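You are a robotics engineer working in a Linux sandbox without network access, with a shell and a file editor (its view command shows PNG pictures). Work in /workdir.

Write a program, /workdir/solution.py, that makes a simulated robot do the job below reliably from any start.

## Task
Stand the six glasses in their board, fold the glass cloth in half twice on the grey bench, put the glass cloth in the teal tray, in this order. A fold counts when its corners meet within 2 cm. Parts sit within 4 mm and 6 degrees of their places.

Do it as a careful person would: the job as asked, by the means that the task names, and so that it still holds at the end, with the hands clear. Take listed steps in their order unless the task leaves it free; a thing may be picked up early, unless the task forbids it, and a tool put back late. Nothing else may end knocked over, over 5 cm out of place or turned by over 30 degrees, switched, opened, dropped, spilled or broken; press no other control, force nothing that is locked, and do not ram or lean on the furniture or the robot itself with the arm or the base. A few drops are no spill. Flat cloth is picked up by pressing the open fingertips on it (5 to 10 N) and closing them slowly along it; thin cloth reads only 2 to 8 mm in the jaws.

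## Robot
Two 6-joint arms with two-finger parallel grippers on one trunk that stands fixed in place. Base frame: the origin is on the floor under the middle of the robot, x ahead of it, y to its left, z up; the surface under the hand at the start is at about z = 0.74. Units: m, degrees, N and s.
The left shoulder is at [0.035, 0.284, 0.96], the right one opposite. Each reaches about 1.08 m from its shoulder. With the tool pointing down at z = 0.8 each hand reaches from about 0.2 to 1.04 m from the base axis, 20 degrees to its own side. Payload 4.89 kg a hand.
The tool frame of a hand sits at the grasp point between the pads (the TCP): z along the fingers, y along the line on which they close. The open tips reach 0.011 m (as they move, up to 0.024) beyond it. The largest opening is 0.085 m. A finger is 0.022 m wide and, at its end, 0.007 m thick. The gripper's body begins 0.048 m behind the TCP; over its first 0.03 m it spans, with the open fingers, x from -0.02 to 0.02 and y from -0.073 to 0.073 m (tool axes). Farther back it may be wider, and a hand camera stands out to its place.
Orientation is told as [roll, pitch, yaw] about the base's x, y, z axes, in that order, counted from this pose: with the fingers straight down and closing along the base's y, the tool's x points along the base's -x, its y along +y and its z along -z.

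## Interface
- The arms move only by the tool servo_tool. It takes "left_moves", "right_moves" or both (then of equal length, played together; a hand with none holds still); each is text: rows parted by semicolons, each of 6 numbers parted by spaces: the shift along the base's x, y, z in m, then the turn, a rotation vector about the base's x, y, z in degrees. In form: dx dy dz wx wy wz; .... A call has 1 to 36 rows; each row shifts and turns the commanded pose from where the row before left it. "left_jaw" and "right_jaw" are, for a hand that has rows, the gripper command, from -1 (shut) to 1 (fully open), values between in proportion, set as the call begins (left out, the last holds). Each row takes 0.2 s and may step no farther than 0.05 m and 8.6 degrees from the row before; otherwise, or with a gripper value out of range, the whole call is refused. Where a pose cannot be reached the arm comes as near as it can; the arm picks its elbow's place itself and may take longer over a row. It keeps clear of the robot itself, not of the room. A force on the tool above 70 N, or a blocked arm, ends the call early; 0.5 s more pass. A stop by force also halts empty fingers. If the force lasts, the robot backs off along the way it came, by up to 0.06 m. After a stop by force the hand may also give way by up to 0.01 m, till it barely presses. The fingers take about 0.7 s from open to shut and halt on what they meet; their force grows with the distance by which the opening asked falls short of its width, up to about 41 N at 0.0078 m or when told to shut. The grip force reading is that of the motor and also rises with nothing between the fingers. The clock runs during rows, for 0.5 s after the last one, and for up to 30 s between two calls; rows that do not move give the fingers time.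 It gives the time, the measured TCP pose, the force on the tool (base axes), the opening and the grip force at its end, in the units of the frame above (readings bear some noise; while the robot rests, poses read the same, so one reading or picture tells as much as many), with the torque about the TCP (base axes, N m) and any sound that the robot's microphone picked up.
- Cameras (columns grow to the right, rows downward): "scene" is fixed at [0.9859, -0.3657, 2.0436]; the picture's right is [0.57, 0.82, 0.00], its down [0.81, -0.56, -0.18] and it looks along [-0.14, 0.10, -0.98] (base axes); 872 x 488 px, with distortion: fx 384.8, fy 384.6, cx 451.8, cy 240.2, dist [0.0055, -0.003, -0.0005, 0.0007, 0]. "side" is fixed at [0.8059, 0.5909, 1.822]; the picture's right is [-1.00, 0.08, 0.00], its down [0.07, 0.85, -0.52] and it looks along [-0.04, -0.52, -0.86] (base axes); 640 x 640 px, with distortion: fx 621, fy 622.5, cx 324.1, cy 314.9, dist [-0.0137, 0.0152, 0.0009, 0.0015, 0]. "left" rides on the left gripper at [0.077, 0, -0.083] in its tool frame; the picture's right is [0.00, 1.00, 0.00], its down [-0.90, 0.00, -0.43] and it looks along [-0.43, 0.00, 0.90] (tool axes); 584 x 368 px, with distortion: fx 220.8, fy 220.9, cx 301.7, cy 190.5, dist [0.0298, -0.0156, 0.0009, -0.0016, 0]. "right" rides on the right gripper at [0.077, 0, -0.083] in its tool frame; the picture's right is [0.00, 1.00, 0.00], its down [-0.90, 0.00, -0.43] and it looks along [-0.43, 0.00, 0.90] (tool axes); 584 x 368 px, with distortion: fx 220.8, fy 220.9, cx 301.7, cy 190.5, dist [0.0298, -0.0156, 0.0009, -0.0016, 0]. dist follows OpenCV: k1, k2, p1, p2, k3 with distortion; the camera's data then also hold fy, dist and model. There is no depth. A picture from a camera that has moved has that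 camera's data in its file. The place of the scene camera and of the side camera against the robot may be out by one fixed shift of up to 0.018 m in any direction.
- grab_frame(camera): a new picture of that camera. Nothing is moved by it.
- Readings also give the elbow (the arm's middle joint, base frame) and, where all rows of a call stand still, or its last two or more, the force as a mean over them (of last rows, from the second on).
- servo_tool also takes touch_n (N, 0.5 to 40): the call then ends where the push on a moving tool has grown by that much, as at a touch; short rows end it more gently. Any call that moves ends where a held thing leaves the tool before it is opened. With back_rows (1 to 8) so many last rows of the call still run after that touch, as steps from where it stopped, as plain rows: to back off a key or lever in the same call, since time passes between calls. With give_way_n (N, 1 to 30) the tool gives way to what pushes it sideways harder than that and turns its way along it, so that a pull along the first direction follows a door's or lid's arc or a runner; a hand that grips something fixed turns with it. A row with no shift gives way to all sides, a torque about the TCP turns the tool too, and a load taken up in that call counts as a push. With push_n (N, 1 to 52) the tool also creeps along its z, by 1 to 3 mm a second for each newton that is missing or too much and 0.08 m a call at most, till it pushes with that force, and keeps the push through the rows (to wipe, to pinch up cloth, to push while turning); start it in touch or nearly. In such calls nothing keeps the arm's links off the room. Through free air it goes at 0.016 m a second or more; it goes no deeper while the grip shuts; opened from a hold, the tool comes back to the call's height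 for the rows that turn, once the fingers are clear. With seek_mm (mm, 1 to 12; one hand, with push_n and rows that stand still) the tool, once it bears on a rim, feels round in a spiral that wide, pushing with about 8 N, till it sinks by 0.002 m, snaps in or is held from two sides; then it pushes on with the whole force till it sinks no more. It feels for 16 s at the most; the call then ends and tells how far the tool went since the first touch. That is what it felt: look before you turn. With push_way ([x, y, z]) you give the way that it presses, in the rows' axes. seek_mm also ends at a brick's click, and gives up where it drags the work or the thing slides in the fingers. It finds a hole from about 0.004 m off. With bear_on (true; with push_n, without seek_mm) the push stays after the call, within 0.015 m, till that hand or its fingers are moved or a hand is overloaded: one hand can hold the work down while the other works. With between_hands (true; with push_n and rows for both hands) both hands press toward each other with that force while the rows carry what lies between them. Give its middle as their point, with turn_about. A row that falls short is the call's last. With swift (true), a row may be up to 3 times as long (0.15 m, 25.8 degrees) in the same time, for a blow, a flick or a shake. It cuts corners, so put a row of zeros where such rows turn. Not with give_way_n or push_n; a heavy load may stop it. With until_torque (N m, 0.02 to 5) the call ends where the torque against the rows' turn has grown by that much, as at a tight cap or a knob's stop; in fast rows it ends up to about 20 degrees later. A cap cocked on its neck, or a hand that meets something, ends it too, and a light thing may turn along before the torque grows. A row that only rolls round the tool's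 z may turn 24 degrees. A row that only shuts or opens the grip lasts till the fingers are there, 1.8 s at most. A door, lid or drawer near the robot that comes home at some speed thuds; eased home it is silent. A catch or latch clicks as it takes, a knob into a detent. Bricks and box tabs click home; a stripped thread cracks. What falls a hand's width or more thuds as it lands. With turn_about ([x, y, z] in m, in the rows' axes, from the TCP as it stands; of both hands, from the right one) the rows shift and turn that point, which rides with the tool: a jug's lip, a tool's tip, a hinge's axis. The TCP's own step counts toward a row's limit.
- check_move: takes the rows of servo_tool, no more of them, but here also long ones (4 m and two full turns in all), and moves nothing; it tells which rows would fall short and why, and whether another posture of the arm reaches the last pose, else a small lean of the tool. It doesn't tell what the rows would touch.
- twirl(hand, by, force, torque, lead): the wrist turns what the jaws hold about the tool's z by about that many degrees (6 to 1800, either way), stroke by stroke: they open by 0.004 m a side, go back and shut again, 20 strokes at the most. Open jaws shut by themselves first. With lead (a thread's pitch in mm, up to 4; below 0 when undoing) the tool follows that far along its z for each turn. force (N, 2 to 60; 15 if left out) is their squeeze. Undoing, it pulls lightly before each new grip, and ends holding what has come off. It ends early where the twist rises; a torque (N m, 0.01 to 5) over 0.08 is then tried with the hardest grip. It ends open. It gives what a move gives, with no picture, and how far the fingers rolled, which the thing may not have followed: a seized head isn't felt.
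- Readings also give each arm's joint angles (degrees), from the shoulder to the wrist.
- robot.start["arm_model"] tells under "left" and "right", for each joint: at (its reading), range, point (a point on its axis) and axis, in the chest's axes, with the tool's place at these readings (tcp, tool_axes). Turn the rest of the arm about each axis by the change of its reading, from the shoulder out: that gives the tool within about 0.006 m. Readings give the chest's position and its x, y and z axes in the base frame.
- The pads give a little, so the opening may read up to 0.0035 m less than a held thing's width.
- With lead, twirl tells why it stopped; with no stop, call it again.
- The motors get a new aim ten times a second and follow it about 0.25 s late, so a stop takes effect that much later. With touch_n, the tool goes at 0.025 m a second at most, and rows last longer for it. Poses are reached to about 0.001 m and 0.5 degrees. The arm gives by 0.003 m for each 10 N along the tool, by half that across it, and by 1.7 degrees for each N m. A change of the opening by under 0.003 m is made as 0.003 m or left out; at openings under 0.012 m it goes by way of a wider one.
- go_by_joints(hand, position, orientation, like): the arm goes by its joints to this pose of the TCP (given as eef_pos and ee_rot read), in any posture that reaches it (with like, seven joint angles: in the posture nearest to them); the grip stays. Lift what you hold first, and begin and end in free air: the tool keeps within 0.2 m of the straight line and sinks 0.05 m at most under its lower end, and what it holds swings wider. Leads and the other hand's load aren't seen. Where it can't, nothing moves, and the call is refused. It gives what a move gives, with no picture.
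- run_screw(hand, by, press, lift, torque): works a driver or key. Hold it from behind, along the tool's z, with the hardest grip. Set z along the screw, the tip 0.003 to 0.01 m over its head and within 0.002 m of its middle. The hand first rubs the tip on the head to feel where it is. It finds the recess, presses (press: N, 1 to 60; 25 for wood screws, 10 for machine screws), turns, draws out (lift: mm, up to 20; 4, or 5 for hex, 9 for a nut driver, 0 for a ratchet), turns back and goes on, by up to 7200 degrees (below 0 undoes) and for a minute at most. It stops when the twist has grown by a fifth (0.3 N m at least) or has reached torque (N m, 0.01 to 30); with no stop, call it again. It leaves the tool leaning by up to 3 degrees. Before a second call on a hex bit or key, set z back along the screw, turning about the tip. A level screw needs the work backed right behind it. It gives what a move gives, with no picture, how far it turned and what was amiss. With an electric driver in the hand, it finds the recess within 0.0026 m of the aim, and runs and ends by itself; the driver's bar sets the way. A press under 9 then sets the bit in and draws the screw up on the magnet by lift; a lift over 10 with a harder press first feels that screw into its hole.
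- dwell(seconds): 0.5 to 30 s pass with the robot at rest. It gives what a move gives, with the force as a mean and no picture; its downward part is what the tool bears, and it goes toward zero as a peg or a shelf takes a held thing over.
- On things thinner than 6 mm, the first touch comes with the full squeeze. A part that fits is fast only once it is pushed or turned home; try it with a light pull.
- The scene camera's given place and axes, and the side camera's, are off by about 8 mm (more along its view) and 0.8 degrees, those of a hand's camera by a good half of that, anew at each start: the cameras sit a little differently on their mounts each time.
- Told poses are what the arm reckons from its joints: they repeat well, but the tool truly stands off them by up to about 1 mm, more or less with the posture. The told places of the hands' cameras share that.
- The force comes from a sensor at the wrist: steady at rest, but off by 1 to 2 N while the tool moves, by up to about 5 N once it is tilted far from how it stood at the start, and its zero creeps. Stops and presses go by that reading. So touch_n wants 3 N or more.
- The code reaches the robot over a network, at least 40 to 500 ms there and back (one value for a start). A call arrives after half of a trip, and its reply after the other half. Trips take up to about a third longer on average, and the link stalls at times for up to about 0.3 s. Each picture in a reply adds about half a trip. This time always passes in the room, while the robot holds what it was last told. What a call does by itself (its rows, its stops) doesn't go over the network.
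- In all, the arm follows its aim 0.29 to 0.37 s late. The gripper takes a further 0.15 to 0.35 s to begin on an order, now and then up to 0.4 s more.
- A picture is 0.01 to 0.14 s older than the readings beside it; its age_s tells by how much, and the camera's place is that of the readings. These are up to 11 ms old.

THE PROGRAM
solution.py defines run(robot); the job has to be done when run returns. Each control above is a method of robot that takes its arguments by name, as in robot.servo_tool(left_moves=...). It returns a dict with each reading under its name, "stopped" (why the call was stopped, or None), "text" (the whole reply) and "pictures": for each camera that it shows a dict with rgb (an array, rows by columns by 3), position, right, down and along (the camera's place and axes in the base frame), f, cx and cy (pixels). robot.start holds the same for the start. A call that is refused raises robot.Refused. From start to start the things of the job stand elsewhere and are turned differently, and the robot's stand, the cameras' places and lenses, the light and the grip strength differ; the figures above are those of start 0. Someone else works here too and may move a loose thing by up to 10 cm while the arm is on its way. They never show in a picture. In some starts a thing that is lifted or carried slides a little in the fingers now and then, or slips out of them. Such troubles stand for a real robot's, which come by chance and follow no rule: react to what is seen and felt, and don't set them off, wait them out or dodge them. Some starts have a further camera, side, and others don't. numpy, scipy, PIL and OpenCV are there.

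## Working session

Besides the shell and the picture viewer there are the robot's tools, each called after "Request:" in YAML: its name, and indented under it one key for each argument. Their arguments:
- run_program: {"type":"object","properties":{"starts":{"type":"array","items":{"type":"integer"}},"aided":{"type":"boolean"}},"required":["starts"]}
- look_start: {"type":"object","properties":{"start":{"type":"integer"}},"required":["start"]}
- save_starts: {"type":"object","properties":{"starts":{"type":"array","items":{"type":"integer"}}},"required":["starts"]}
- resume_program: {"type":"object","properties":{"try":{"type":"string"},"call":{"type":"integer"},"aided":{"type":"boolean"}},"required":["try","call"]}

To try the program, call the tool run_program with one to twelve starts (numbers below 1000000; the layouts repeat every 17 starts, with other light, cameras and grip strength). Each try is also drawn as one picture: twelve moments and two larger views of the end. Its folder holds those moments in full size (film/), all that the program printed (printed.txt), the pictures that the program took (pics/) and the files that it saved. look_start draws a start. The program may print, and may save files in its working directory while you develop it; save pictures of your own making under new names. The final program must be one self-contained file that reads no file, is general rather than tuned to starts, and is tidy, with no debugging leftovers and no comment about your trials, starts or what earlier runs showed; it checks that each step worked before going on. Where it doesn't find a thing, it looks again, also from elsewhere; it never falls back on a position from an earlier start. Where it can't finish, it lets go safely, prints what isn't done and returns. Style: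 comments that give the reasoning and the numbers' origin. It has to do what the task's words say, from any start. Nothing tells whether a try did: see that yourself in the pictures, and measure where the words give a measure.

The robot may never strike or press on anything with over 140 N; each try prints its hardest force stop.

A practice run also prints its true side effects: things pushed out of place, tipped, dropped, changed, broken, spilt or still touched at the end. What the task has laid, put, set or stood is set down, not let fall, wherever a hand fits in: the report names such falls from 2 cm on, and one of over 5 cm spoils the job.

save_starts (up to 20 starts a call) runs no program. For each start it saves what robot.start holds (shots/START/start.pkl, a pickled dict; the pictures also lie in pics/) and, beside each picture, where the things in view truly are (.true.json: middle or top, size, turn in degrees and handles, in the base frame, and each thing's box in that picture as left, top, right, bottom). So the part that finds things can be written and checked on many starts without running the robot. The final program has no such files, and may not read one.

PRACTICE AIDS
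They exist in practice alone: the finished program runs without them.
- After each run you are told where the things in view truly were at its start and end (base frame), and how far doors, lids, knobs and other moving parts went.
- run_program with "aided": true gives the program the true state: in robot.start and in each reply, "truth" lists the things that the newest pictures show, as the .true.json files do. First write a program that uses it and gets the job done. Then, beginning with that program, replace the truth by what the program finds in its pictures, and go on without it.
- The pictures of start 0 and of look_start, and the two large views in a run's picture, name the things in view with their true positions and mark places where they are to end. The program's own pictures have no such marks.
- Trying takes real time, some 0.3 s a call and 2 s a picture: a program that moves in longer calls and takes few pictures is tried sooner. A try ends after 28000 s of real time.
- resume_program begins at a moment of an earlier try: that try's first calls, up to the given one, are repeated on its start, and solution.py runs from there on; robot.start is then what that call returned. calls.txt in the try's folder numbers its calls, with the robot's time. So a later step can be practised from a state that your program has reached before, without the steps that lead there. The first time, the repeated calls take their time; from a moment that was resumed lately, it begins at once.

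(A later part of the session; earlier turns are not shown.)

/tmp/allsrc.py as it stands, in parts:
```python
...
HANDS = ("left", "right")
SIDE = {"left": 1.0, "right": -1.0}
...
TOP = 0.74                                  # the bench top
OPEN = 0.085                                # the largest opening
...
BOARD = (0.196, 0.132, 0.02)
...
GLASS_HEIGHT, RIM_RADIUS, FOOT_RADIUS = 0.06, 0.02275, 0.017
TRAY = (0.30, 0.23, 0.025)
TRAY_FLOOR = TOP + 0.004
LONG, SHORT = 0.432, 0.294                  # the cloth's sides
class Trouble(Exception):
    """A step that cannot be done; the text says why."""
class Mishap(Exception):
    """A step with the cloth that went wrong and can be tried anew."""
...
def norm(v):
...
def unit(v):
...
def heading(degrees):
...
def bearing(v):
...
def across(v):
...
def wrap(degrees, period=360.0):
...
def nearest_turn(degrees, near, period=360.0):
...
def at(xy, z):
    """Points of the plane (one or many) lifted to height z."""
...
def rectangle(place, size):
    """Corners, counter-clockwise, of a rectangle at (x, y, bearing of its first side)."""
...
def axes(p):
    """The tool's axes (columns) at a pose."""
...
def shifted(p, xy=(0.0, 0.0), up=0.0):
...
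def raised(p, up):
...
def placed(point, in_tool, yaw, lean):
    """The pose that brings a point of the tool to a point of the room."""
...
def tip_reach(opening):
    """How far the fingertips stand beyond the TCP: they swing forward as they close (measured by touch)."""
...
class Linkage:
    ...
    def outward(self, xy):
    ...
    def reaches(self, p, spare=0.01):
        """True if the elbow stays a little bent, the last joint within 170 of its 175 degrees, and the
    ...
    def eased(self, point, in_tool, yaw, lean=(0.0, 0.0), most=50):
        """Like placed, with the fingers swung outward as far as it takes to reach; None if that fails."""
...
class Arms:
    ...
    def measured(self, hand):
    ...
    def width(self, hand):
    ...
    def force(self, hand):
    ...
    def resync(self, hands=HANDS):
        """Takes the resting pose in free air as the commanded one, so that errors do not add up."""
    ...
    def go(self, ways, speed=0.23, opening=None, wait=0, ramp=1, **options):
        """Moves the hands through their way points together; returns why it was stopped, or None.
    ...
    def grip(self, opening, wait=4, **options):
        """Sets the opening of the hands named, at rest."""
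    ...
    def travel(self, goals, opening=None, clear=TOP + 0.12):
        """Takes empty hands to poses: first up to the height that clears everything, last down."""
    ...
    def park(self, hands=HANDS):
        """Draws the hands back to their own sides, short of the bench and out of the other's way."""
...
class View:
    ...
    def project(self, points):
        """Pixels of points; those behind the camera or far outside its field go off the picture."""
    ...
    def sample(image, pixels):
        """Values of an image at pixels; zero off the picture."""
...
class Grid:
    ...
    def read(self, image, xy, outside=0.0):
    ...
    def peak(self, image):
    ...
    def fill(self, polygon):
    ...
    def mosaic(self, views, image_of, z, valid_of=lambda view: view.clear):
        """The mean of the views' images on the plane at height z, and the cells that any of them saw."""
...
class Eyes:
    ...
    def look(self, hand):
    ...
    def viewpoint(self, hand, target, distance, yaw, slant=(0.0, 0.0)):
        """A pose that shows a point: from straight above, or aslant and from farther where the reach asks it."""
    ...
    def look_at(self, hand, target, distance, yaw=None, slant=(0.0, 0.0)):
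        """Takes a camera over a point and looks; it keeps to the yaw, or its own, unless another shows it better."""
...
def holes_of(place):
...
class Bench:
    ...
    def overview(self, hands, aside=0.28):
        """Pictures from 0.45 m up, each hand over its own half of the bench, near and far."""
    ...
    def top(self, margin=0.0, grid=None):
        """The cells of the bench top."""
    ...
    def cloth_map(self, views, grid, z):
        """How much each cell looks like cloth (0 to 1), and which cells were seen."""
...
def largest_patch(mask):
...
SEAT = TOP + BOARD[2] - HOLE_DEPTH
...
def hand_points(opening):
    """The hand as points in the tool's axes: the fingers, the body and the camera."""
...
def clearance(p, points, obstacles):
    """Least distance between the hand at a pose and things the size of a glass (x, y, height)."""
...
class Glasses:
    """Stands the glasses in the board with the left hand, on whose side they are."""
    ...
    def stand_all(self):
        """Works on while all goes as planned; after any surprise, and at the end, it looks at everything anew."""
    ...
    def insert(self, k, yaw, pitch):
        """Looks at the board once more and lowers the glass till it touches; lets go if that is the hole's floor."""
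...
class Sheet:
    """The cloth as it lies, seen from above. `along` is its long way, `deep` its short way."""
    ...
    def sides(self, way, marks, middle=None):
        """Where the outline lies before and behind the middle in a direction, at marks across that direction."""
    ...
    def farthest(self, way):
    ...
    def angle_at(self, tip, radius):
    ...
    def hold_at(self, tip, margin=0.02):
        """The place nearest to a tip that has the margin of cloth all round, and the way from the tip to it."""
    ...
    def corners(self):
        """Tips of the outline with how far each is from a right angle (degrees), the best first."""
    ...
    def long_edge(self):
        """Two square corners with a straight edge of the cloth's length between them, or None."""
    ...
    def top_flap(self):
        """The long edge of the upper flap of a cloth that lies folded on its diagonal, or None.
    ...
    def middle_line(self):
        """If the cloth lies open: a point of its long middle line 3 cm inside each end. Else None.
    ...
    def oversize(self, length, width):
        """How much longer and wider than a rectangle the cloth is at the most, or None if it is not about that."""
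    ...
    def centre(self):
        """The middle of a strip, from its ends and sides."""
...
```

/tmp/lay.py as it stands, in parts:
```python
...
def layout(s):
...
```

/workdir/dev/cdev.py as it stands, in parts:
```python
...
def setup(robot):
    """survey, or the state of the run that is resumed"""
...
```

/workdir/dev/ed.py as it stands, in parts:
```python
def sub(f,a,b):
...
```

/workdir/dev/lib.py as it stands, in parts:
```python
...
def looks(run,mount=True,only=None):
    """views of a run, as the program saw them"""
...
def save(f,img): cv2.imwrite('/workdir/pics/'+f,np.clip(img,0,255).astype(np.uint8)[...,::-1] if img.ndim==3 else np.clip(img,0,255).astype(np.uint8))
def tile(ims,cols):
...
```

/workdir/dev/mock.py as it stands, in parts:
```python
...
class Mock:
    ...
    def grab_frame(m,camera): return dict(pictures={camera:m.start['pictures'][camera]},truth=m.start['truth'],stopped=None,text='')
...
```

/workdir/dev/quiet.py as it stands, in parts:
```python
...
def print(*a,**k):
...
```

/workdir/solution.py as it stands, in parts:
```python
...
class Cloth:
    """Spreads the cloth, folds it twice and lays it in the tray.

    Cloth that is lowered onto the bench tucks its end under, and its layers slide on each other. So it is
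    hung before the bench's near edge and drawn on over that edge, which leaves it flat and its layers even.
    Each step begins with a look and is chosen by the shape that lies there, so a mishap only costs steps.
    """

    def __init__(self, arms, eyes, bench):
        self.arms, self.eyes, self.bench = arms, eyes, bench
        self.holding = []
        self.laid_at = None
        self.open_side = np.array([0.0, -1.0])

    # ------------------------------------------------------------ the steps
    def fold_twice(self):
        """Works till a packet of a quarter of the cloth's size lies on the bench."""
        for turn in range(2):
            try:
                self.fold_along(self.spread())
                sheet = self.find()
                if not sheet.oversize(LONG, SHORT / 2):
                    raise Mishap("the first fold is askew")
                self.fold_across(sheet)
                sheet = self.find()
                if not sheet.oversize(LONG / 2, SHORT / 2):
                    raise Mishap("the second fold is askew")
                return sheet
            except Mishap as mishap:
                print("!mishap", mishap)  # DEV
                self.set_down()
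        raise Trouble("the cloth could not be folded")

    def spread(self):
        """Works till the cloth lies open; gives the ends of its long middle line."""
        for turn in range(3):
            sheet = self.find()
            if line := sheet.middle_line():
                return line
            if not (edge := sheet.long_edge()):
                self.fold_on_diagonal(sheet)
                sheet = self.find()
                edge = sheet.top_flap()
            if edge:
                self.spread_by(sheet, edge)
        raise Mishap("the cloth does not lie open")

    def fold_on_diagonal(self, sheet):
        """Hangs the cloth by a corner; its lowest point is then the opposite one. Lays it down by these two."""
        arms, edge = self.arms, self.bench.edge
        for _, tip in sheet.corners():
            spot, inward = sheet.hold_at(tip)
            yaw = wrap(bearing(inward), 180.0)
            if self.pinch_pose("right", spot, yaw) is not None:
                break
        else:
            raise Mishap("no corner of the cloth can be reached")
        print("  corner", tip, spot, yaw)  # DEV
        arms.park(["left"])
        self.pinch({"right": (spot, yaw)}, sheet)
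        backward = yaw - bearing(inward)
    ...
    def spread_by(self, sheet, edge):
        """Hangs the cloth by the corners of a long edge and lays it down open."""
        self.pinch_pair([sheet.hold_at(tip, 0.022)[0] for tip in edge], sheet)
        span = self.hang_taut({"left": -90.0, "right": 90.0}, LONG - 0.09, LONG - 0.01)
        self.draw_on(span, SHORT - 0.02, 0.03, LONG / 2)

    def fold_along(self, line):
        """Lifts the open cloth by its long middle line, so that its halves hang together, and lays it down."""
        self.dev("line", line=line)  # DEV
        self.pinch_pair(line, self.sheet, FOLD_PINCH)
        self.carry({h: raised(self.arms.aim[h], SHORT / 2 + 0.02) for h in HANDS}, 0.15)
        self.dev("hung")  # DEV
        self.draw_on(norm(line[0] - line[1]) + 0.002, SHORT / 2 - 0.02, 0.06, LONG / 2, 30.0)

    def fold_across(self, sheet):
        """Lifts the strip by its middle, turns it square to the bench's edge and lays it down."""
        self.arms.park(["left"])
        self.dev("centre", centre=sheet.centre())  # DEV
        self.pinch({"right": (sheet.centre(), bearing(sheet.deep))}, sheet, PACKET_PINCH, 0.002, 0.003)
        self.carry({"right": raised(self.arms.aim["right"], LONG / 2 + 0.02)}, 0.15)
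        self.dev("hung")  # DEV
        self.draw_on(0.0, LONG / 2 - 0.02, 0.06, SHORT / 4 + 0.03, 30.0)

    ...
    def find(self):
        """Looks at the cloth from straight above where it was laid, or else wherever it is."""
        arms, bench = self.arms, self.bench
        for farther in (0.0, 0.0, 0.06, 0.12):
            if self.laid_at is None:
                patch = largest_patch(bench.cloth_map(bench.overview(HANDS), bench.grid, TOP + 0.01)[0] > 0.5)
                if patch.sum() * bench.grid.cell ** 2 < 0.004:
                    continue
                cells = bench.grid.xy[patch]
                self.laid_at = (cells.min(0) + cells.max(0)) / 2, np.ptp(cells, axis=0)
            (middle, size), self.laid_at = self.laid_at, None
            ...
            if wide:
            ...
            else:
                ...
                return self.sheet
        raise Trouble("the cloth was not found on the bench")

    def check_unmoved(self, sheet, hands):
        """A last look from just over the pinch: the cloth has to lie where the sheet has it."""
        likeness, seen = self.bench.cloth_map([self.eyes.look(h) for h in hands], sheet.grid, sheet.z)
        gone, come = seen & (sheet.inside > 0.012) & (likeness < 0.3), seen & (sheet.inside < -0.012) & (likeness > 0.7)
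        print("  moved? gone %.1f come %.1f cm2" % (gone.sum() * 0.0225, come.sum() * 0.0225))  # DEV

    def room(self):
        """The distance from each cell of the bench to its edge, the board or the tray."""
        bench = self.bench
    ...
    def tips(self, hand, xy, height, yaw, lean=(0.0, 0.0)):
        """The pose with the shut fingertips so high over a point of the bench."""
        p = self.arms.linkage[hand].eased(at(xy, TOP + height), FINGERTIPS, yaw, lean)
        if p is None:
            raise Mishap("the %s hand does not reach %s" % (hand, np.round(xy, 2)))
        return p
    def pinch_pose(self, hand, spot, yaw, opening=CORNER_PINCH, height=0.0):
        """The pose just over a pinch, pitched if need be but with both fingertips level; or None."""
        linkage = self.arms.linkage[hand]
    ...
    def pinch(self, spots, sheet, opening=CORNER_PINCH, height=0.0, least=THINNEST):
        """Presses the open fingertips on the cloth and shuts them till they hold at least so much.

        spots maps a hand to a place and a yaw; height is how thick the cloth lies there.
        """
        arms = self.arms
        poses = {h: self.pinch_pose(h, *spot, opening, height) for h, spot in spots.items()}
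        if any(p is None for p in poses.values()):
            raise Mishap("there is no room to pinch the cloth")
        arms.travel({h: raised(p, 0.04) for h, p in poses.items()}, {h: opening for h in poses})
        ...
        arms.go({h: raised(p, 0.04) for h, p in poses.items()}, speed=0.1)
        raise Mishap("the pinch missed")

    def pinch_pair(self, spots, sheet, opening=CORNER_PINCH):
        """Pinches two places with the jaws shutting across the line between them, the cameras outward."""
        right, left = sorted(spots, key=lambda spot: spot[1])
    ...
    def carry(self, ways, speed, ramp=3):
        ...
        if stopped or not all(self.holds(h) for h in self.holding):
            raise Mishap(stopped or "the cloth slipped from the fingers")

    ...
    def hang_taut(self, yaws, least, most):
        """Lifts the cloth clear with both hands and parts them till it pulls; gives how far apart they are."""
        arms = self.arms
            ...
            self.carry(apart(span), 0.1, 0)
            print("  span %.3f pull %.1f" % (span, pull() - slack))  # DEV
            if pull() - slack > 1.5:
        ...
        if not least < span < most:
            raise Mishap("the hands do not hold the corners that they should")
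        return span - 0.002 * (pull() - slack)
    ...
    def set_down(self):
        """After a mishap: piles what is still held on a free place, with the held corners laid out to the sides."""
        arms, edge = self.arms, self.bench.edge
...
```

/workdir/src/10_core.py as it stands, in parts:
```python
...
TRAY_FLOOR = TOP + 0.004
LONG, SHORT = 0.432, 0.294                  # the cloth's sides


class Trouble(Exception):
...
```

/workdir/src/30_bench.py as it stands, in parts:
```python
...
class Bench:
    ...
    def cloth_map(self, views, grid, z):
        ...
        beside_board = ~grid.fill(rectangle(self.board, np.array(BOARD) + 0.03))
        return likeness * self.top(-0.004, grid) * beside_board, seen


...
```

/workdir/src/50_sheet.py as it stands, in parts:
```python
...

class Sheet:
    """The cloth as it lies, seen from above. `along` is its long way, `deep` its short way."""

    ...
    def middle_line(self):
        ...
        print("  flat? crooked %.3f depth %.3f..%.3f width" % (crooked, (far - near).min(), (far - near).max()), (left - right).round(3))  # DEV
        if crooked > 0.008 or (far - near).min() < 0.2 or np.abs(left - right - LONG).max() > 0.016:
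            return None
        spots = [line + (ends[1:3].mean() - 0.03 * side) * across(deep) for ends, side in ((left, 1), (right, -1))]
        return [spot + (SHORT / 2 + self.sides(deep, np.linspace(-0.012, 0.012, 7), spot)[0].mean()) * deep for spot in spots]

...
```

```bash
cd /workdir && cp src/60_cloth.py /tmp/60_old.py && cat > src/60_cloth.py <<'E'


# ---------------------------------------------------------------- the cloth

# Openings for a pinch: the wider, the more layers it takes, but also the likelier it makes a double pleat.
PINCH, STRIP_PINCH = 0.035, 0.045
THINNEST = 0.0012       # shut on nothing the fingers read under 1 mm, on one doubled layer 1.5 mm and more
PRESS = dict(push_n=8, push_way=[0, 0, -1])     # the task asks for 5 to 10 N
FINGERTIPS = (0.0, 0.0, tip_reach(0.0))
DIAGONAL = math.hypot(LONG, SHORT)
LOW = 0.008             # the fingertips' height for laying cloth down


class Cloth:
    """Spreads the cloth, folds it twice and lays it in the tray.

    Cloth that is lowered onto the bench tucks its end under, and its layers slide on each other. So it is
    hung before the bench's near edge and drawn on over that edge, which leaves it flat and its layers even.
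    Each step begins with a look and is chosen by the shape that lies there, so a mishap only costs steps.
    """

    def __init__(self, arms, eyes, bench):
        self.arms, self.eyes, self.bench = arms, eyes, bench
        self.holding = []
        self.laid_at = self.sheet = None

    # ------------------------------------------------------------ the steps

    def fold_and_put_away(self):
        """Works till the cloth, folded twice on the bench, lies in the tray."""
        for _ in range(8):
            try:
                self.fold_along(self.spread())
                if not self.find().oversize(LONG, SHORT / 2):
                    raise Mishap("the first fold is askew")
                crease = self.fold_across(self.sheet)
                if not self.find().oversize(LONG / 2, SHORT / 2):
                    raise Mishap("the second fold is askew")
                self.dev_close()  # DEV
                self.lay_in_tray(crease)
                if not self.find().oversize(LONG / 2, SHORT / 2):
                    raise Mishap("the folds have shifted")
                self.dev_close()  # DEV
                return
            except Mishap as mishap:
                print("!mishap", mishap)  # DEV
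                self.set_down()
        raise Trouble("the cloth could not be folded")

    def spread(self):
        """Works till the cloth lies open; gives the ends of its long middle line."""
        for _ in range(5):
            sheet = self.find()
            if line := sheet.middle_line():
                return line
            if not (edge := sheet.long_edge()):
                self.fold_on_diagonal(sheet)
                sheet = self.find()
                edge = sheet.top_flap()
            if edge:
                self.spread_by(sheet, edge)
        raise Mishap("the cloth does not lie open")

    def fold_on_diagonal(self, sheet):
        """Hangs the cloth by a corner; its lowest point is then the opposite one. Lays it down by these two.

        What looks like a corner of a heap is often a fold. The lowest point is a corner all the same, so if
        the cloth hangs too short it is put down and taken by that point.
        """
        tips = [tip for _, tip in sheet.corners()]
        for _ in range(4):
            backward = self.take_first(sheet, tips)
            tail, tip, length = self.draw_tail(backward)
            # Hung by a corner, 0.22 m up, the cloth trails 0.36 to 0.38 m behind the hand.
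            if length > 0.345:
                break
            self.drop_tail(tip)
            sheet = self.find()
            tips = [corner for _, corner in sorted(sheet.corners(), key=lambda c: c[0] + 1000 * norm(c[1] - tip))]
        else:
            raise Mishap("no corner of the cloth was found")
        spot, inward = tail.hold_at(tip)
        self.pinch({"left": (spot, nearest_turn(bearing(inward), -60.0))}, tail)
        # Across the weave the cloth gives by a few hundredths; the holds are 3 cm inside the corners.
        span = self.hang_taut({"left": -90.0, "right": wrap(90 + backward)}, DIAGONAL - 0.065, DIAGONAL + 0.005)
        self.draw_on(span, 0.21, 0.05, 0.1)

    def take_first(self, sheet, tips):
        """Pinches the first tip that the right hand can, or else anywhere; gives the hand's yaw against the cloth."""
        inner = sheet.grid.xy[sheet.inside > 0.02][::200]
        for spot, inward in itertools.chain(map(sheet.hold_at, tips), ((spot, heading(0)) for spot in inner)):
            yaw = wrap(bearing(inward), 180.0)
            if self.pinch_pose("right", spot, yaw) is not None:
                print("  corner", spot, "%.0f" % yaw)  # DEV
                self.arms.park(["left"])
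                self.pinch({"right": (spot, yaw)}, sheet)
                return yaw - bearing(inward)
        raise Mishap("the cloth cannot be reached")

    def draw_tail(self, backward):
        """Hangs the cloth from the right hand and trails it over the bench; gives it, its tip and how far that is."""
        arms, edge = self.arms, self.bench.edge
        # Drawn aslant toward the tray, the tail keeps off the glasses and the arms keep off each other.
        end = np.array([edge + 0.41, rectangle(self.bench.tray, TRAY)[:, 1].max() + 0.01])
        start = np.array([edge - 0.05, end[1] + 0.27])
        yaw = wrap(bearing(start - end) + backward)
        above = [self.tips("right", xy, DIAGONAL + 0.01, yaw) for xy in (self.sheet.middle, start)]
        self.carry({"right": [raised(arms.aim["right"], 0.08), *above, self.tips("right", start, 0.22, yaw)]}, 0.2)
        self.carry({"right": self.tips("right", end, 0.22, yaw)}, 0.16)
        self.dev("tail")  # DEV
        expected = end + 0.32 * unit(start - end)
        tail = Sheet(self.bench, [self.eyes.look_at("left", at(expected, TOP), 0.3, 0.0)], expected)
        tip = tail.farthest(unit(start - end))
        print("  tail", tip, "%.0f length %.3f" % (tail.angle_at(tip, 0.05), norm(tip - end)))  # DEV
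        return tail, tip, norm(tip - end)

    def drop_tail(self, tip):
        """Puts the held end down where there is room, as far from the tip as it can without dragging that."""
        arms, grid = self.arms, self.bench.grid
        held = self.fingertips("right")[:2]
        score = np.minimum(self.room(), 0.06) - 0.3 * np.linalg.norm(grid.xy - held, axis=2)
        spot = grid.peak(score * (np.linalg.norm(grid.xy - tip, axis=2) < norm(held - tip) + 0.06) + 1.0 * (self.room() > 0.04))
        arms.park(["left"])
        self.carry({"right": [self.tips("right", spot, height, arms.aim["right"][5]) for height in (0.12, 0.02)]}, 0.18)
        self.let_go(0.0)
        self.laid_at = (spot + tip) / 2, (abs(spot - tip)[0] + 0.08, 0.3)

    def spread_by(self, sheet, edge):
        """Hangs the cloth by the corners of a long edge and lays it down open."""
        self.pinch_pair([sheet.hold_at(tip, 0.022)[0] for tip in edge], sheet)
        span = self.hang_taut({"left": -90.0, "right": 90.0}, LONG - 0.09, LONG - 0.01)
        self.draw_on(span, 0.25, 0.05, LONG / 2)

    def fold_along(self, line):
        """Lifts the open cloth by its long middle line, so that its halves hang together, and lays it down."""
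        self.dev("line", line=line)  # DEV
        self.pinch_pair(line, self.sheet, on_line=True)
        span = norm(self.fingertips("left") - self.fingertips("right"))
        self.carry({h: raised(self.arms.aim[h], SHORT / 2 + 0.02) for h in HANDS}, 0.15)
        self.dev("hung")  # DEV
        self.draw_on(span + 0.002, SHORT / 2 - 0.02, 0.06, LONG / 2, roll=30.0)

    def fold_across(self, sheet):
        """Lifts the strip by its middle, turns it square to the bench's edge and lays it down.

        The ridge that the fingers held is left standing; it gives the pose in which they let go of it.
        """
        arms = self.arms
        arms.park(["left"])
        self.dev("centre", centre=sheet.centre())  # DEV
        self.pinch({"right": (sheet.centre(), bearing(sheet.deep))}, sheet, STRIP_PINCH, 0.003, on_line=True)
        self.carry({"right": raised(arms.aim["right"], LONG / 2 + 0.02)}, 0.15)
        self.dev("hung")  # DEV
        return self.draw_on(0.0, LONG / 2 - 0.02, 0.05, SHORT / 4, near=self.bench.tray[1] + 0.48)["right"]

    def lay_in_tray(self, crease):
        """Takes the packet by its ridge again and trails it over the tray's rim, which keeps the layers even."""
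        arms, tray = self.arms, self.bench.tray
        arms.travel({"right": shifted(crease, (0.006, 0.0), 0.04)}, {"right": 0.04})
        self.check_unmoved(self.sheet, [self.eyes.look("right")])
        arms.go({"right": shifted(crease, (0.006, 0.0))}, speed=0.06, wait=1)
        self.dev("round", "right")  # DEV
        arms.grip({"right": 0.0}, wait=5)
        self.holding = ["right"]
        print("  retaken %.1f mm" % (1000 * arms.width("right")))  # DEV
        self.dev("retaken", "right")  # DEV
        way = heading(nearest_turn(tray[2], -90.0, 180.0))
        start, end = self.fingertips("right")[:2], tray[:2] + 0.1 * way
        turn = tray[:2] - (TRAY[0] / 2 + 0.07) * way
        behind, poses = start - (0.1, 0.0), []
        for point in np.vstack([np.linspace(start, turn, 12), np.linspace(turn, end, 17)[1:]]):
            # The hand turns as the packet does, which follows it like a trailer.
            lead = unit(point - behind)
            behind = point - 0.1 * lead
            height = min(0.07, 0.04 + norm(point - start), LOW + TRAY_FLOOR - TOP + 0.45 * norm(point - end))
            poses.append(self.tips("right", point, height, bearing(lead) + 90))
        self.carry({"right": poses[:15]}, 0.12, 2)  # DEV
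        self.dev("at rim")  # DEV
        poses = poses[15:]  # DEV
        self.carry({"right": poses}, 0.12, 2)
        self.dev("laid")  # DEV
        self.let_go(0.012 * way)
        self.laid_at = tray[:2], (TRAY[1] - 0.03, TRAY[0])

    # ------------------------------------------------------------ seeing

    def find(self):
        """Looks at the cloth from straight above where it was laid, or else wherever it is."""
        arms, bench = self.arms, self.bench
        for farther in (0.0, 0.0, 0.06, 0.12):
            if self.laid_at is None:
                patch = largest_patch(bench.cloth_map(bench.overview(HANDS), bench.grid, TOP + 0.01)[0] > 0.5)
                if patch.sum() * bench.grid.cell ** 2 < 0.004:
                    continue
                cells = bench.grid.xy[patch]
                self.laid_at = (cells.min(0) + cells.max(0)) / 2, np.ptp(cells, axis=0)
            (middle, size), self.laid_at = self.laid_at, None
            # Between the picture's top and the fingers a camera sees about as deep as it is high.
            distance, wide = max(0.28, size[0] + 0.08) + farther, size[1] > 0.3
            if wide:
                # Each hand looks at the end that it will take, so that the errors of its arm cancel.
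                arms.travel({h: self.eyes.viewpoint(h, at(middle + [0.0, 0.16 * SIDE[h]], TOP), distance, 0.0)
                             for h in HANDS}, {h: OPEN for h in HANDS})
                views = [self.eyes.look(h) for h in HANDS]
            else:
                arms.park(["left"])
                views = [self.eyes.look_at("right", at(middle, TOP), distance, 0.0)]
            try:
                self.sheet = Sheet(bench, views, middle, 0.003 if wide else 0.007)
            except Mishap:
                continue
            self.dev("found" if self.sheet.whole else "partly")  # DEV
            if self.sheet.whole:
                return self.sheet
        raise Trouble("the cloth was not found on the bench")

    def check_unmoved(self, sheet, views):
        """A last look from just over the pinch: the cloth has to lie where the sheet has it."""
        likeness, seen = self.bench.cloth_map(views, sheet.grid, sheet.z)
        gone = np.sum(seen & (sheet.inside > 0.012) & (likeness < 0.3)) * sheet.grid.cell ** 2
        come = seen & (sheet.inside < -0.012) & (likeness > 0.7)  # DEV
        if gone > 0 or come.sum() > 200: print("  moved? gone %.1f come %.1f cm2" % (gone * 1e4, come.sum() * 0.0225))  # DEV
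        if gone > 0.0008:
            raise Mishap("the cloth has moved")

    def room(self):
        """The distance from each cell of the bench to its edge, the board or the tray."""
        bench = self.bench
        return bench.grid.depth(bench.top() & ~bench.grid.fill(rectangle(bench.board, BOARD))
                                & ~bench.grid.fill(rectangle(bench.tray, TRAY)))

    def lane(self, span, hang, margin, half_width, near=-0.03):
        """Where the hands are to end, span apart, so that what trails lies a margin inside the bench's edge.

        half_width is that of the trailing end. Where the board or the tray is in the way, one hand may go
        farther than the other, or the margin is given up. It gives the ends by hand.
        """
        bench, grid = self.bench, self.bench.grid
        # The fingers' links have to keep off the glasses, so the board counts as 12 mm larger.
        things = grid.fill(rectangle(bench.board, np.array(BOARD) + 0.024)) | grid.fill(rectangle(bench.tray, TRAY))
        on_the_way = np.minimum.accumulate(grid.depth(~things), axis=0)
        y, depth, slant = np.meshgrid(np.arange(-0.2, 0.25, 0.01), hang + margin + np.arange(-0.15, 0.04, 0.005),
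                                      np.radians(np.arange(-15, 16, 5)), indexing="ij")
        middle, along = np.stack([bench.edge + depth, y], -1), np.stack([np.sin(slant), np.cos(slant)], -1)
        marks = np.linspace(-1, 1, 15)[:, None] * max(span / 2, half_width - 0.02)
        room = grid.read(on_the_way, middle[..., None, :] + marks * along[..., None, :]).min(-1)
        inside = depth - hang - half_width * np.abs(np.sin(slant))
        score = (-np.abs(inside - margin) + 0.3 * np.minimum(room, 0.07) - 0.08 * np.abs(slant) - 0.03 * np.abs(y - near)
                 - 1.0 * (room < 0.03))
        best = np.unravel_index(np.argmax(score), score.shape)
        print("  lane y %.3f inside %.3f room %.3f slant %.0f" % (y[best], inside[best], room[best], math.degrees(slant[best])))  # DEV
        return {h: middle[best] + SIDE[h] * span / 2 * along[best] for h in HANDS}

    def is_clear(self, p, opening):
        """True if the hand keeps off the glasses, and its fingertips on the bench or on the tray's floor."""
        bench, grid = self.bench, self.bench.grid
        tips = p[:3] + np.array([(0.0, side * (opening / 2 + 0.004), tip_reach(opening)) for side in (-1, 1)]) @ axes(p).T
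        in_tray = grid.depth(grid.fill(rectangle(bench.tray, TRAY))) - 0.008
        glasses = at(holes_of(bench.board), SEAT + GLASS_HEIGHT)
        return (max(grid.read(room, tips).min() for room in (self.room(), in_tray)) > 0.012
                and clearance(p, hand_points(opening), glasses) > 0.006)

    # ------------------------------------------------------------ handling

    def tips(self, hand, xy, height, yaw, lean=(0.0, 0.0)):
        """The pose with the shut fingertips so high over a point of the bench."""
        p = self.arms.linkage[hand].eased(at(xy, TOP + height), FINGERTIPS, yaw, lean)
        if p is None:
            raise Mishap("the %s hand does not reach %s" % (hand, np.round(xy, 2)))
        return p

    def pinch_pose(self, hand, spot, yaw, opening=PINCH):
        """The pose just over a pinch, pitched if need be but with both fingertips level; or None."""
        linkage = self.arms.linkage[hand]
        for pitch in (0, -8, 8, -16, 16, -24, 24):
            z = TOP + 0.004 + 0.011 * abs(math.sin(math.radians(pitch)))
            p = placed(at(spot, z), (0, 0, tip_reach(opening)), yaw, pitch * heading(yaw))
            if linkage.reaches(p) and linkage.reaches(raised(p, 0.08)) and self.is_clear(p, opening):
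                return p
        return None

    def pinch(self, spots, sheet, opening=PINCH, least=THINNEST, on_line=False):
        """Presses the open fingertips on the cloth and shuts them till they hold at least so much.

        spots maps a hand to a place and a yaw. With on_line, the pinch is set on the nearest red line, and
        has to draw in as much from one side as from the other.
        """
        arms = self.arms
        poses = {h: self.pinch_pose(h, *spot, opening) for h, spot in spots.items()}
        if any(p is None for p in poses.values()):
            raise Mishap("there is no room to pinch the cloth")
        arms.travel({h: raised(p, 0.04) for h, p in poses.items()}, {h: opening for h in poses})
        views = {h: self.eyes.look(h) for h in poses}
        self.check_unmoved(sheet, list(views.values()))
        for turn in range(4):
            if on_line:
                for h, p in poses.items():
                    shift = red_line(views[h] if turn == 0 else self.eyes.look(h), p, 0.0, 0.024)
                    poses[h] = shifted(p, shift * across(heading(p[5])))
                    print("  %s aim %.1f" % (h, 1000 * shift), end="")  # DEV
            self.dev_before(poses)  # DEV
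            self.press(poses, opening)
            self.dev_after(poses, opening, on_line)  # DEV
            self.holding += [h for h in poses if arms.width(h) > least and not (on_line and self.lopsided(h, opening))]
            poses = {h: p for h, p in poses.items() if h not in self.holding}
            if not poses:
                return
            # Opened while they press, the fingertips lay back what they had drawn in.
            arms.grip({h: opening + 0.006 for h in poses}, wait=3, **PRESS)
            arms.go({h: raised(p, 0.04) for h, p in poses.items()}, speed=0.1, wait=1)
            opening += 0.004
        raise Mishap("the pinch missed")

    def press(self, poses, opening):
        arms = self.arms
        arms.go({h: raised(p, 0.008) for h, p in poses.items()}, speed=0.1, opening={h: opening for h in poses}, wait=1)
        arms.go(poses, ramp=0, touch_n=6)
        for _ in range(3):
            arms.go({h: arms.aim[h] for h in poses}, wait=4, **PRESS)
            if min(arms.force(h)[2] for h in poses) > 5.6:
                break
        arms.grip({h: 0.0 for h in poses}, wait=1, **PRESS)

    def lopsided(self, hand, opening):
        """True if the red lines next to a pinch are not equally far from it; by that much the corners would miss."""
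        view, p = self.eyes.look(hand), self.arms.measured(hand)
        lines = [red_line(view, p, side * (CHECK - opening / 2), 0.018) for side in (-1, 1)]
        print("  %s lines %.1f %.1f" % (hand, *(1000 * np.array(lines))))  # DEV
        return abs(sum(lines)) > 0.007

    def pinch_pair(self, spots, sheet, on_line=False):
        """Pinches two places with the jaws shutting across the line between them, the cameras outward."""
        right, left = sorted(spots, key=lambda spot: spot[1])
        self.pinch({"left": (left, bearing(right - left)), "right": (right, bearing(left - right))}, sheet, on_line=on_line)

    def holds(self, hand):
        return self.arms.width(hand) > THINNEST

    def carry(self, ways, speed, ramp=3):
        stopped = self.arms.go(ways, speed=speed, ramp=ramp, wait=2)
        if stopped or not all(self.holds(h) for h in self.holding):
            raise Mishap(stopped or "the cloth slipped from the fingers")

    def fingertips(self, hand):
        p = self.arms.aim[hand]
        return p[:3] + axes(p) @ FINGERTIPS

    def hang_taut(self, yaws, least, most):
        """Lifts the cloth clear with both hands and parts them till it pulls; gives how far apart they are."""
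        arms = self.arms
        span = min(norm(self.fingertips("left") - self.fingertips("right")), most - 0.04)

        def apart(span):
            return {h: self.tips(h, (self.bench.edge + 0.12, SIDE[h] * span / 2 - 0.02), 0.33, yaws[h]) for h in HANDS}

        def pull():
            return (arms.force("right")[1] - arms.force("left")[1]) / 2

        self.carry({h: [raised(arms.aim[h], 0.06), p] for h, p in apart(span - 0.015).items()}, 0.18)
        slack = pull()
        while span < most + 0.008:
            self.carry(apart(span), 0.1, 0)
            print("  span %.3f pull %.1f" % (span, pull() - slack))  # DEV
            if pull() - slack > 1.5:
                break
            span += 0.008
        self.dev("taut")  # DEV
        if not least < span < most:
            raise Mishap("the hands do not hold the corners that they should")
        return span - 0.002 * (pull() - slack)

    def draw_on(self, span, hang, margin, half_width, roll=0.0, near=-0.03):
        """Hangs what the hands hold before the bench, draws it on, and lets go; gives the poses in which they do.

        hang is how far it trails. Rolled forward, the fingers leave the ridge lying the way it was drawn.
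        """
        arms, edge = self.arms, self.bench.edge
        ends = self.lane(span, hang, margin, half_width, near)
        yaws = {h: 90.0 * np.sign(arms.aim[h][5]) if span else 90.0 for h in self.holding}
        middle = (ends["left"] + ends["right"]) / 2

        def pose_at(hand, xy, height):
            # A rolled hand's lower finger needs more room.
            return self.tips(hand, xy, height + 0.00015 * roll, yaws[hand], (-roll, 0.0))

        height = min(self.fingertips(h)[2] for h in yaws) - TOP
        for height in (height, 0.025):
            self.carry({h: pose_at(h, (edge - 0.045, middle[1] + SIDE[h] * span / 2), height) for h in yaws}, 0.15)
        last = {h: pose_at(h, ends[h], LOW) for h in yaws}
        self.carry(last, 0.12, 2)
        self.dev("drawn")  # DEV
        self.let_go(np.array([0.01, 0.0]) if span else 0.0)
        self.laid_at = middle - (hang / 2 - 0.01, 0.0), (hang + 0.04, max(span, 2 * half_width))
        return last

    def let_go(self, forward):
        """Opens a little and withdraws; a step forward first tips the pinched ridge over the way it was drawn."""
        arms = self.arms
        hands, self.holding = self.holding, []
        arms.grip({h: 0.024 for h in hands}, wait=2)
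        ways = {}
        for h in hands:
            p = shifted(arms.aim[h], forward + np.zeros(2), 0.004)
            clear = p[:3] + axes(p) @ FINGERTIPS - 0.05 * axes(p)[:, 2]
            ways[h] = [p, self.tips(h, clear, clear[2] - TOP, p[5], p[3:5]), self.tips(h, clear, 0.12, p[5])]
        arms.go(ways, speed=0.1, wait=1)
        arms.resync(hands)

    def set_down(self):
        """After a mishap: piles what is still held on a free place, with the held corners laid out to the sides."""
        arms, edge = self.arms, self.bench.edge
        self.holding = [h for h in self.holding if self.holds(h)]
        self.laid_at = None
        if self.holding:
            arms.park([h for h in HANDS if h not in self.holding])
            ends = self.lane(0.38, 0.1, 0.06, 0.2)
            middle = (ends["left"] + ends["right"]) / 2
            ways = {}
            for h in self.holding:
                yaw, aside = 90.0 * np.sign(arms.aim[h][5]), (0.0, 0.08 * SIDE[h] * (len(self.holding) == 2))
                ways[h] = [self.tips(h, self.fingertips(h)[:2], 0.5, arms.aim[h][5]), self.tips(h, middle + aside, 0.5, yaw),
                           self.tips(h, middle + aside, 0.18, yaw), self.tips(h, ends[h], LOW, yaw)]
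            arms.go(ways, speed=0.18, ramp=3)
            self.let_go(0.0)
E
python3 - <<'E'
import sys; sys.path.insert(0,'/workdir/dev')
from ed import *
print(open('/workdir/dev/ed.py').read())
E
```

```text
def sub(f,a,b):
    f='/workdir/'+f; s=open(f).read(); assert s.count(a)==1,(f,s.count(a),a); open(f,'w').write(s.replace(a,b))
def between(f,a,b,new):
    f='/workdir/'+f; s=open(f).read(); i=s.index(a); j=s.index(b,i) if b else len(s); open(f,'w').write(s[:i]+new+s[j:])
```

```bash
cd /workdir && python3 - <<'E'
import sys; sys.path.insert(0,'/workdir/dev')
from ed import *
sub('src/10_core.py','''LONG, SHORT = 0.432, 0.294                  # the cloth's sides
''','''LONG, SHORT = 0.432, 0.294                  # the cloth's sides
CHECK = 0.049                               # the pitch of its red lines; one lies on each middle line
''')
sub('src/50_sheet.py','''class Sheet:
''','''def red_line(view, p, offset, reach):
    """How far to the side of a hand's fingertips at a pose the red line lies that is within reach of an offset."""
    along = heading(p[5])
    offsets = offset + np.arange(-reach, reach, 0.0005)
    points = ((p[:3] + axes(p)[:, 2] * tip_reach(0.0))[:2] + offsets[:, None, None] * across(along)
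              + np.linspace(-0.022, 0.006, 15)[:, None] * along)
    pixels = view.project(at(points, TOP + 0.002))
    valid = view.sample(view.clear, pixels) > 0.99
    red = np.sum(valid * view.sample(view.red, pixels), axis=1) / np.maximum(valid.sum(1), 3)
    return offsets[np.argmax(ndimage.gaussian_filter1d(red, 2.0))]


class Sheet:
''')
sub('src/30_bench.py','''        return likeness * self.top(-0.004, grid) * beside_board, seen
''','''        # Cloth may hang a little over the bench's edge; what is dark there is the floor.
        return likeness * self.top(-0.04, grid) * beside_board, seen | ~self.top(0.004, grid)
''')
sub('src/50_sheet.py','''        if crooked > 0.008 or (far - near).min() < 0.2 or np.abs(left - right - LONG).max() > 0.016:''','''        if crooked > 0.011 or (far - near).min() < 0.22 or np.abs(left - right - LONG).max() > 0.016:''')
sub('src/50_sheet.py','''        return [spot + (SHORT / 2 + self.sides(deep, np.linspace(-0.012, 0.012, 7), spot)[0].mean()) * deep for spot in spots]''','''        return [spot + (SHORT / 2 + self.sides(deep, np.linspace(-0.012, 0.012, 7), spot)[0].mean()) * deep for spot in spots]''')
E
cat >> dev/cdev.py <<'E'
def _true(self,cam='scene'):
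    r=self.arms.robot; r.grab_frame(camera=cam); return np.array(r.T['glass cloth']['own_corners'])
def _before(self,poses): self._c0=np.array(self.arms.robot.T['glass cloth']['own_corners'])
def _after(self,poses,opening,on_line):
    A=self.arms; txt=''
    if on_line: c=_true(self)
    for h,p in poses.items():
        txt+=' %s %.1f mm %.1f N'%(h,1000*A.width(h),A.force(h)[2])
        if on_line:
            n=across(heading(p[5])); o=(c[:,:2]-A.measured(h)[:2])@n; m=(c-self._c0)[:,:2]@n
            k=np.argsort(np.linalg.norm(c[:,:2]-p[:2],axis=1))[:2] if len(self.holding)+len(poses)==2 else np.arange(4)
            k=sorted(k,key=lambda i:(o[i]>0,c[i,2]))
            txt+=' true %s moved %s'%(np.round(1000*o[k]).astype(int),np.round(1000*m[k]).astype(int))
    print('  pinch w%.0f'%(1000*opening)+txt)
def _close(self):
    r=self.arms.robot; C=np.array(r.T['glass cloth']['own_corners']); self.eyes.look_at('right',C.mean(0),0.17,None); print('  close',r.n)
Cloth.dev_before,Cloth.dev_after,Cloth.dev_close=_before,_after,_close
_find=Cloth.find
def _bounded(self):
    r=self.arms.robot; self.t0=getattr(self,'t0',r.t); s=_find(self)
    if r.t-self.t0>BOUND: raise Trouble('out of dev time')
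    return s
Cloth.find=_bounded
BOUND=400
E
cat > dev/x.py <<'E'
def run(robot):
    robot,A,E,B,resumed=setup(robot)
    try:
        if not resumed: Glasses(A,E,B).stand_all(); print('GLASSES',robot.n)
        C=Cloth(A,E,B); C.fold_and_put_away()
    except (Trouble,Mishap) as e: print('TROUBLE',e)
    print('done',robot.n,robot.t)
E
cat > dev/t_cl.py <<'E'
import sys; sys.path.insert(0,'/workdir/dev')
from lay import *
for s in range(17):
    B=layout(s); C=Cloth(None,None,B); print(s)
    C.lane(0.49,0.21,0.05,0.1); C.lane(0.385,0.25,0.05,LONG/2); C.lane(0,0.196,0.05,SHORT/4,B.tray[1]+0.48)
E
python3 dev/t_cl.py | paste - - - - | sed 's/lane//g; s/inside/in/g; s/slant/s/g'
python3 - <<'E'
import sys; sys.path.insert(0,'/workdir/dev')
from lay import *
import re
ims=[]
for d in sorted(glob.glob('/workdir/runs/045_*')):
    L=open(d+'/log.txt').read(); run=os.path.basename(d)
    ns=[int(n) for n in re.findall(r'\[(\d+) t=\d+ real=\d+\] tail',L)]
    if not ns: continue
    B=layout(int(run[9:])%17)
    for v in looks(run,only=[ns[0]+k for k in (1,2,3)])[:1]:
        c=np.array([t for t in v.j['truth'] if t['name']=='glass cloth'][0]['own_corners']); tip=c[np.argmin(c[:,0])]
        S=Sheet(B,[v],tip[:2]+(0.08,-0.05)); like,seen=B.cloth_map([v],S.grid,S.z)
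        rgb=np.dstack([S.grid.mosaic([v],lambda v:v.rgb[...,k],S.z,lambda v:v.unhidden)[0] for k in range(3)])
        rgb[np.abs(S.inside)<0.002]=(0,255,0); ims.append(rgb[::-1,::-1][100:380,90:390]); print(run,S.whole,tip,S.farthest(unit([-0.46,0.27])),B.edge)
save('f.png',tile(ims,5))
E
```

```text
0	   y 0.030 in 0.035 room 0.031 s 0	   y -0.040 in 0.000 room 0.033 s 0	   y 0.030 in 0.050 room 0.069 s 0
1	   y -0.030 in 0.050 room 0.046 s 0	   y 0.240 in 0.035 room 0.032 s 0	   y 0.020 in 0.050 room 0.064 s 0
2	   y 0.160 in 0.025 room 0.030 s 0	   y 0.090 in 0.002 room 0.030 s -10	   y 0.160 in 0.050 room 0.097 s 0
3	   y 0.060 in 0.050 room 0.032 s 0	   y 0.060 in 0.050 room 0.070 s 0	   y 0.110 in 0.050 room 0.172 s 0
4	   y 0.000 in -0.006 room 0.031 s -15	   y -0.040 in 0.050 room 0.035 s 0	   y 0.040 in 0.050 room 0.105 s 0
5	   y -0.010 in 0.048 room 0.033 s -10	   y -0.030 in 0.050 room 0.060 s 0	   y 0.040 in 0.050 room 0.150 s 0
6	   y 0.040 in 0.025 room 0.032 s 0	   y 0.000 in -0.015 room 0.033 s 0	   y 0.030 in 0.050 room 0.072 s 0
7	   y 0.060 in 0.050 room 0.045 s 0	   y 0.000 in 0.050 room 0.033 s 0	   y 0.080 in 0.050 room 0.104 s 0
8	   y 0.120 in 0.050 room 0.069 s 0	   y 0.080 in 0.050 room 0.078 s 0	   y 0.130 in 0.050 room 0.158 s 0
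9	   y -0.030 in 0.050 room 0.076 s 0	   y -0.030 in 0.050 room 0.044 s 0	   y -0.020 in 0.050 room 0.127 s 0
10	   y -0.030 in 0.050 room 0.058 s 0	   y -0.030 in 0.035 room 0.033 s 0	   y -0.070 in 0.050 room 0.078 s 0
11	   y 0.060 in 0.015 room 0.031 s 0	   y 0.050 in -0.025 room 0.030 s 0	   y 0.020 in 0.050 room 0.071 s 0
12	   y -0.070 in 0.050 room 0.047 s 0	   y -0.070 in 0.050 room 0.072 s 0	   y -0.040 in 0.050 room 0.197 s 0
13	   y -0.040 in 0.034 room 0.031 s 15	   y 0.000 in 0.050 room 0.038 s 0	   y 0.080 in 0.050 room 0.101 s 0
14	   y -0.040 in 0.048 room 0.033 s -10	   y -0.090 in 0.020 room 0.031 s 0	   y 0.000 in 0.050 room 0.074 s 0
15	   y 0.210 in 0.050 room 0.072 s 0	   y 0.120 in 0.050 room 0.034 s 0	   y 0.210 in 0.050 room 0.086 s 0
16	   y 0.240 in 0.048 room 0.037 s 10	   y 0.240 in -0.005 room 0.033 s 0	   y -0.170 in 0.050 room 0.072 s 0
045_start17 False [ 0.471 -0.132  0.744] [ 0.4655 -0.1325] 0.48999999999999994
045_start19 False [ 0.513 -0.068  0.741] [ 0.5135 -0.0655] 0.44
045_start20 False [0.633 0.    0.741] [ 0.632 -0.002] 0.54
045_start22 False [ 0.656 -0.216  0.741] [ 0.6565 -0.2135] 0.48999999999999994
045_start23 False [ 0.503 -0.071  0.742] [ 0.502  -0.0715] 0.44
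045_start26 False [ 0.579 -0.101  0.75 ] [ 0.5795 -0.103 ] 0.48999999999999994
045_start30 False [ 0.506 -0.104  0.741] [ 0.5065 -0.1   ] 0.44
045_start31 False [ 0.567 -0.167  0.741] [ 0.569 -0.163] 0.48999999999999994
045_start33 False [ 0.678 -0.125  0.742] [ 0.6785 -0.127 ] 0.54
```

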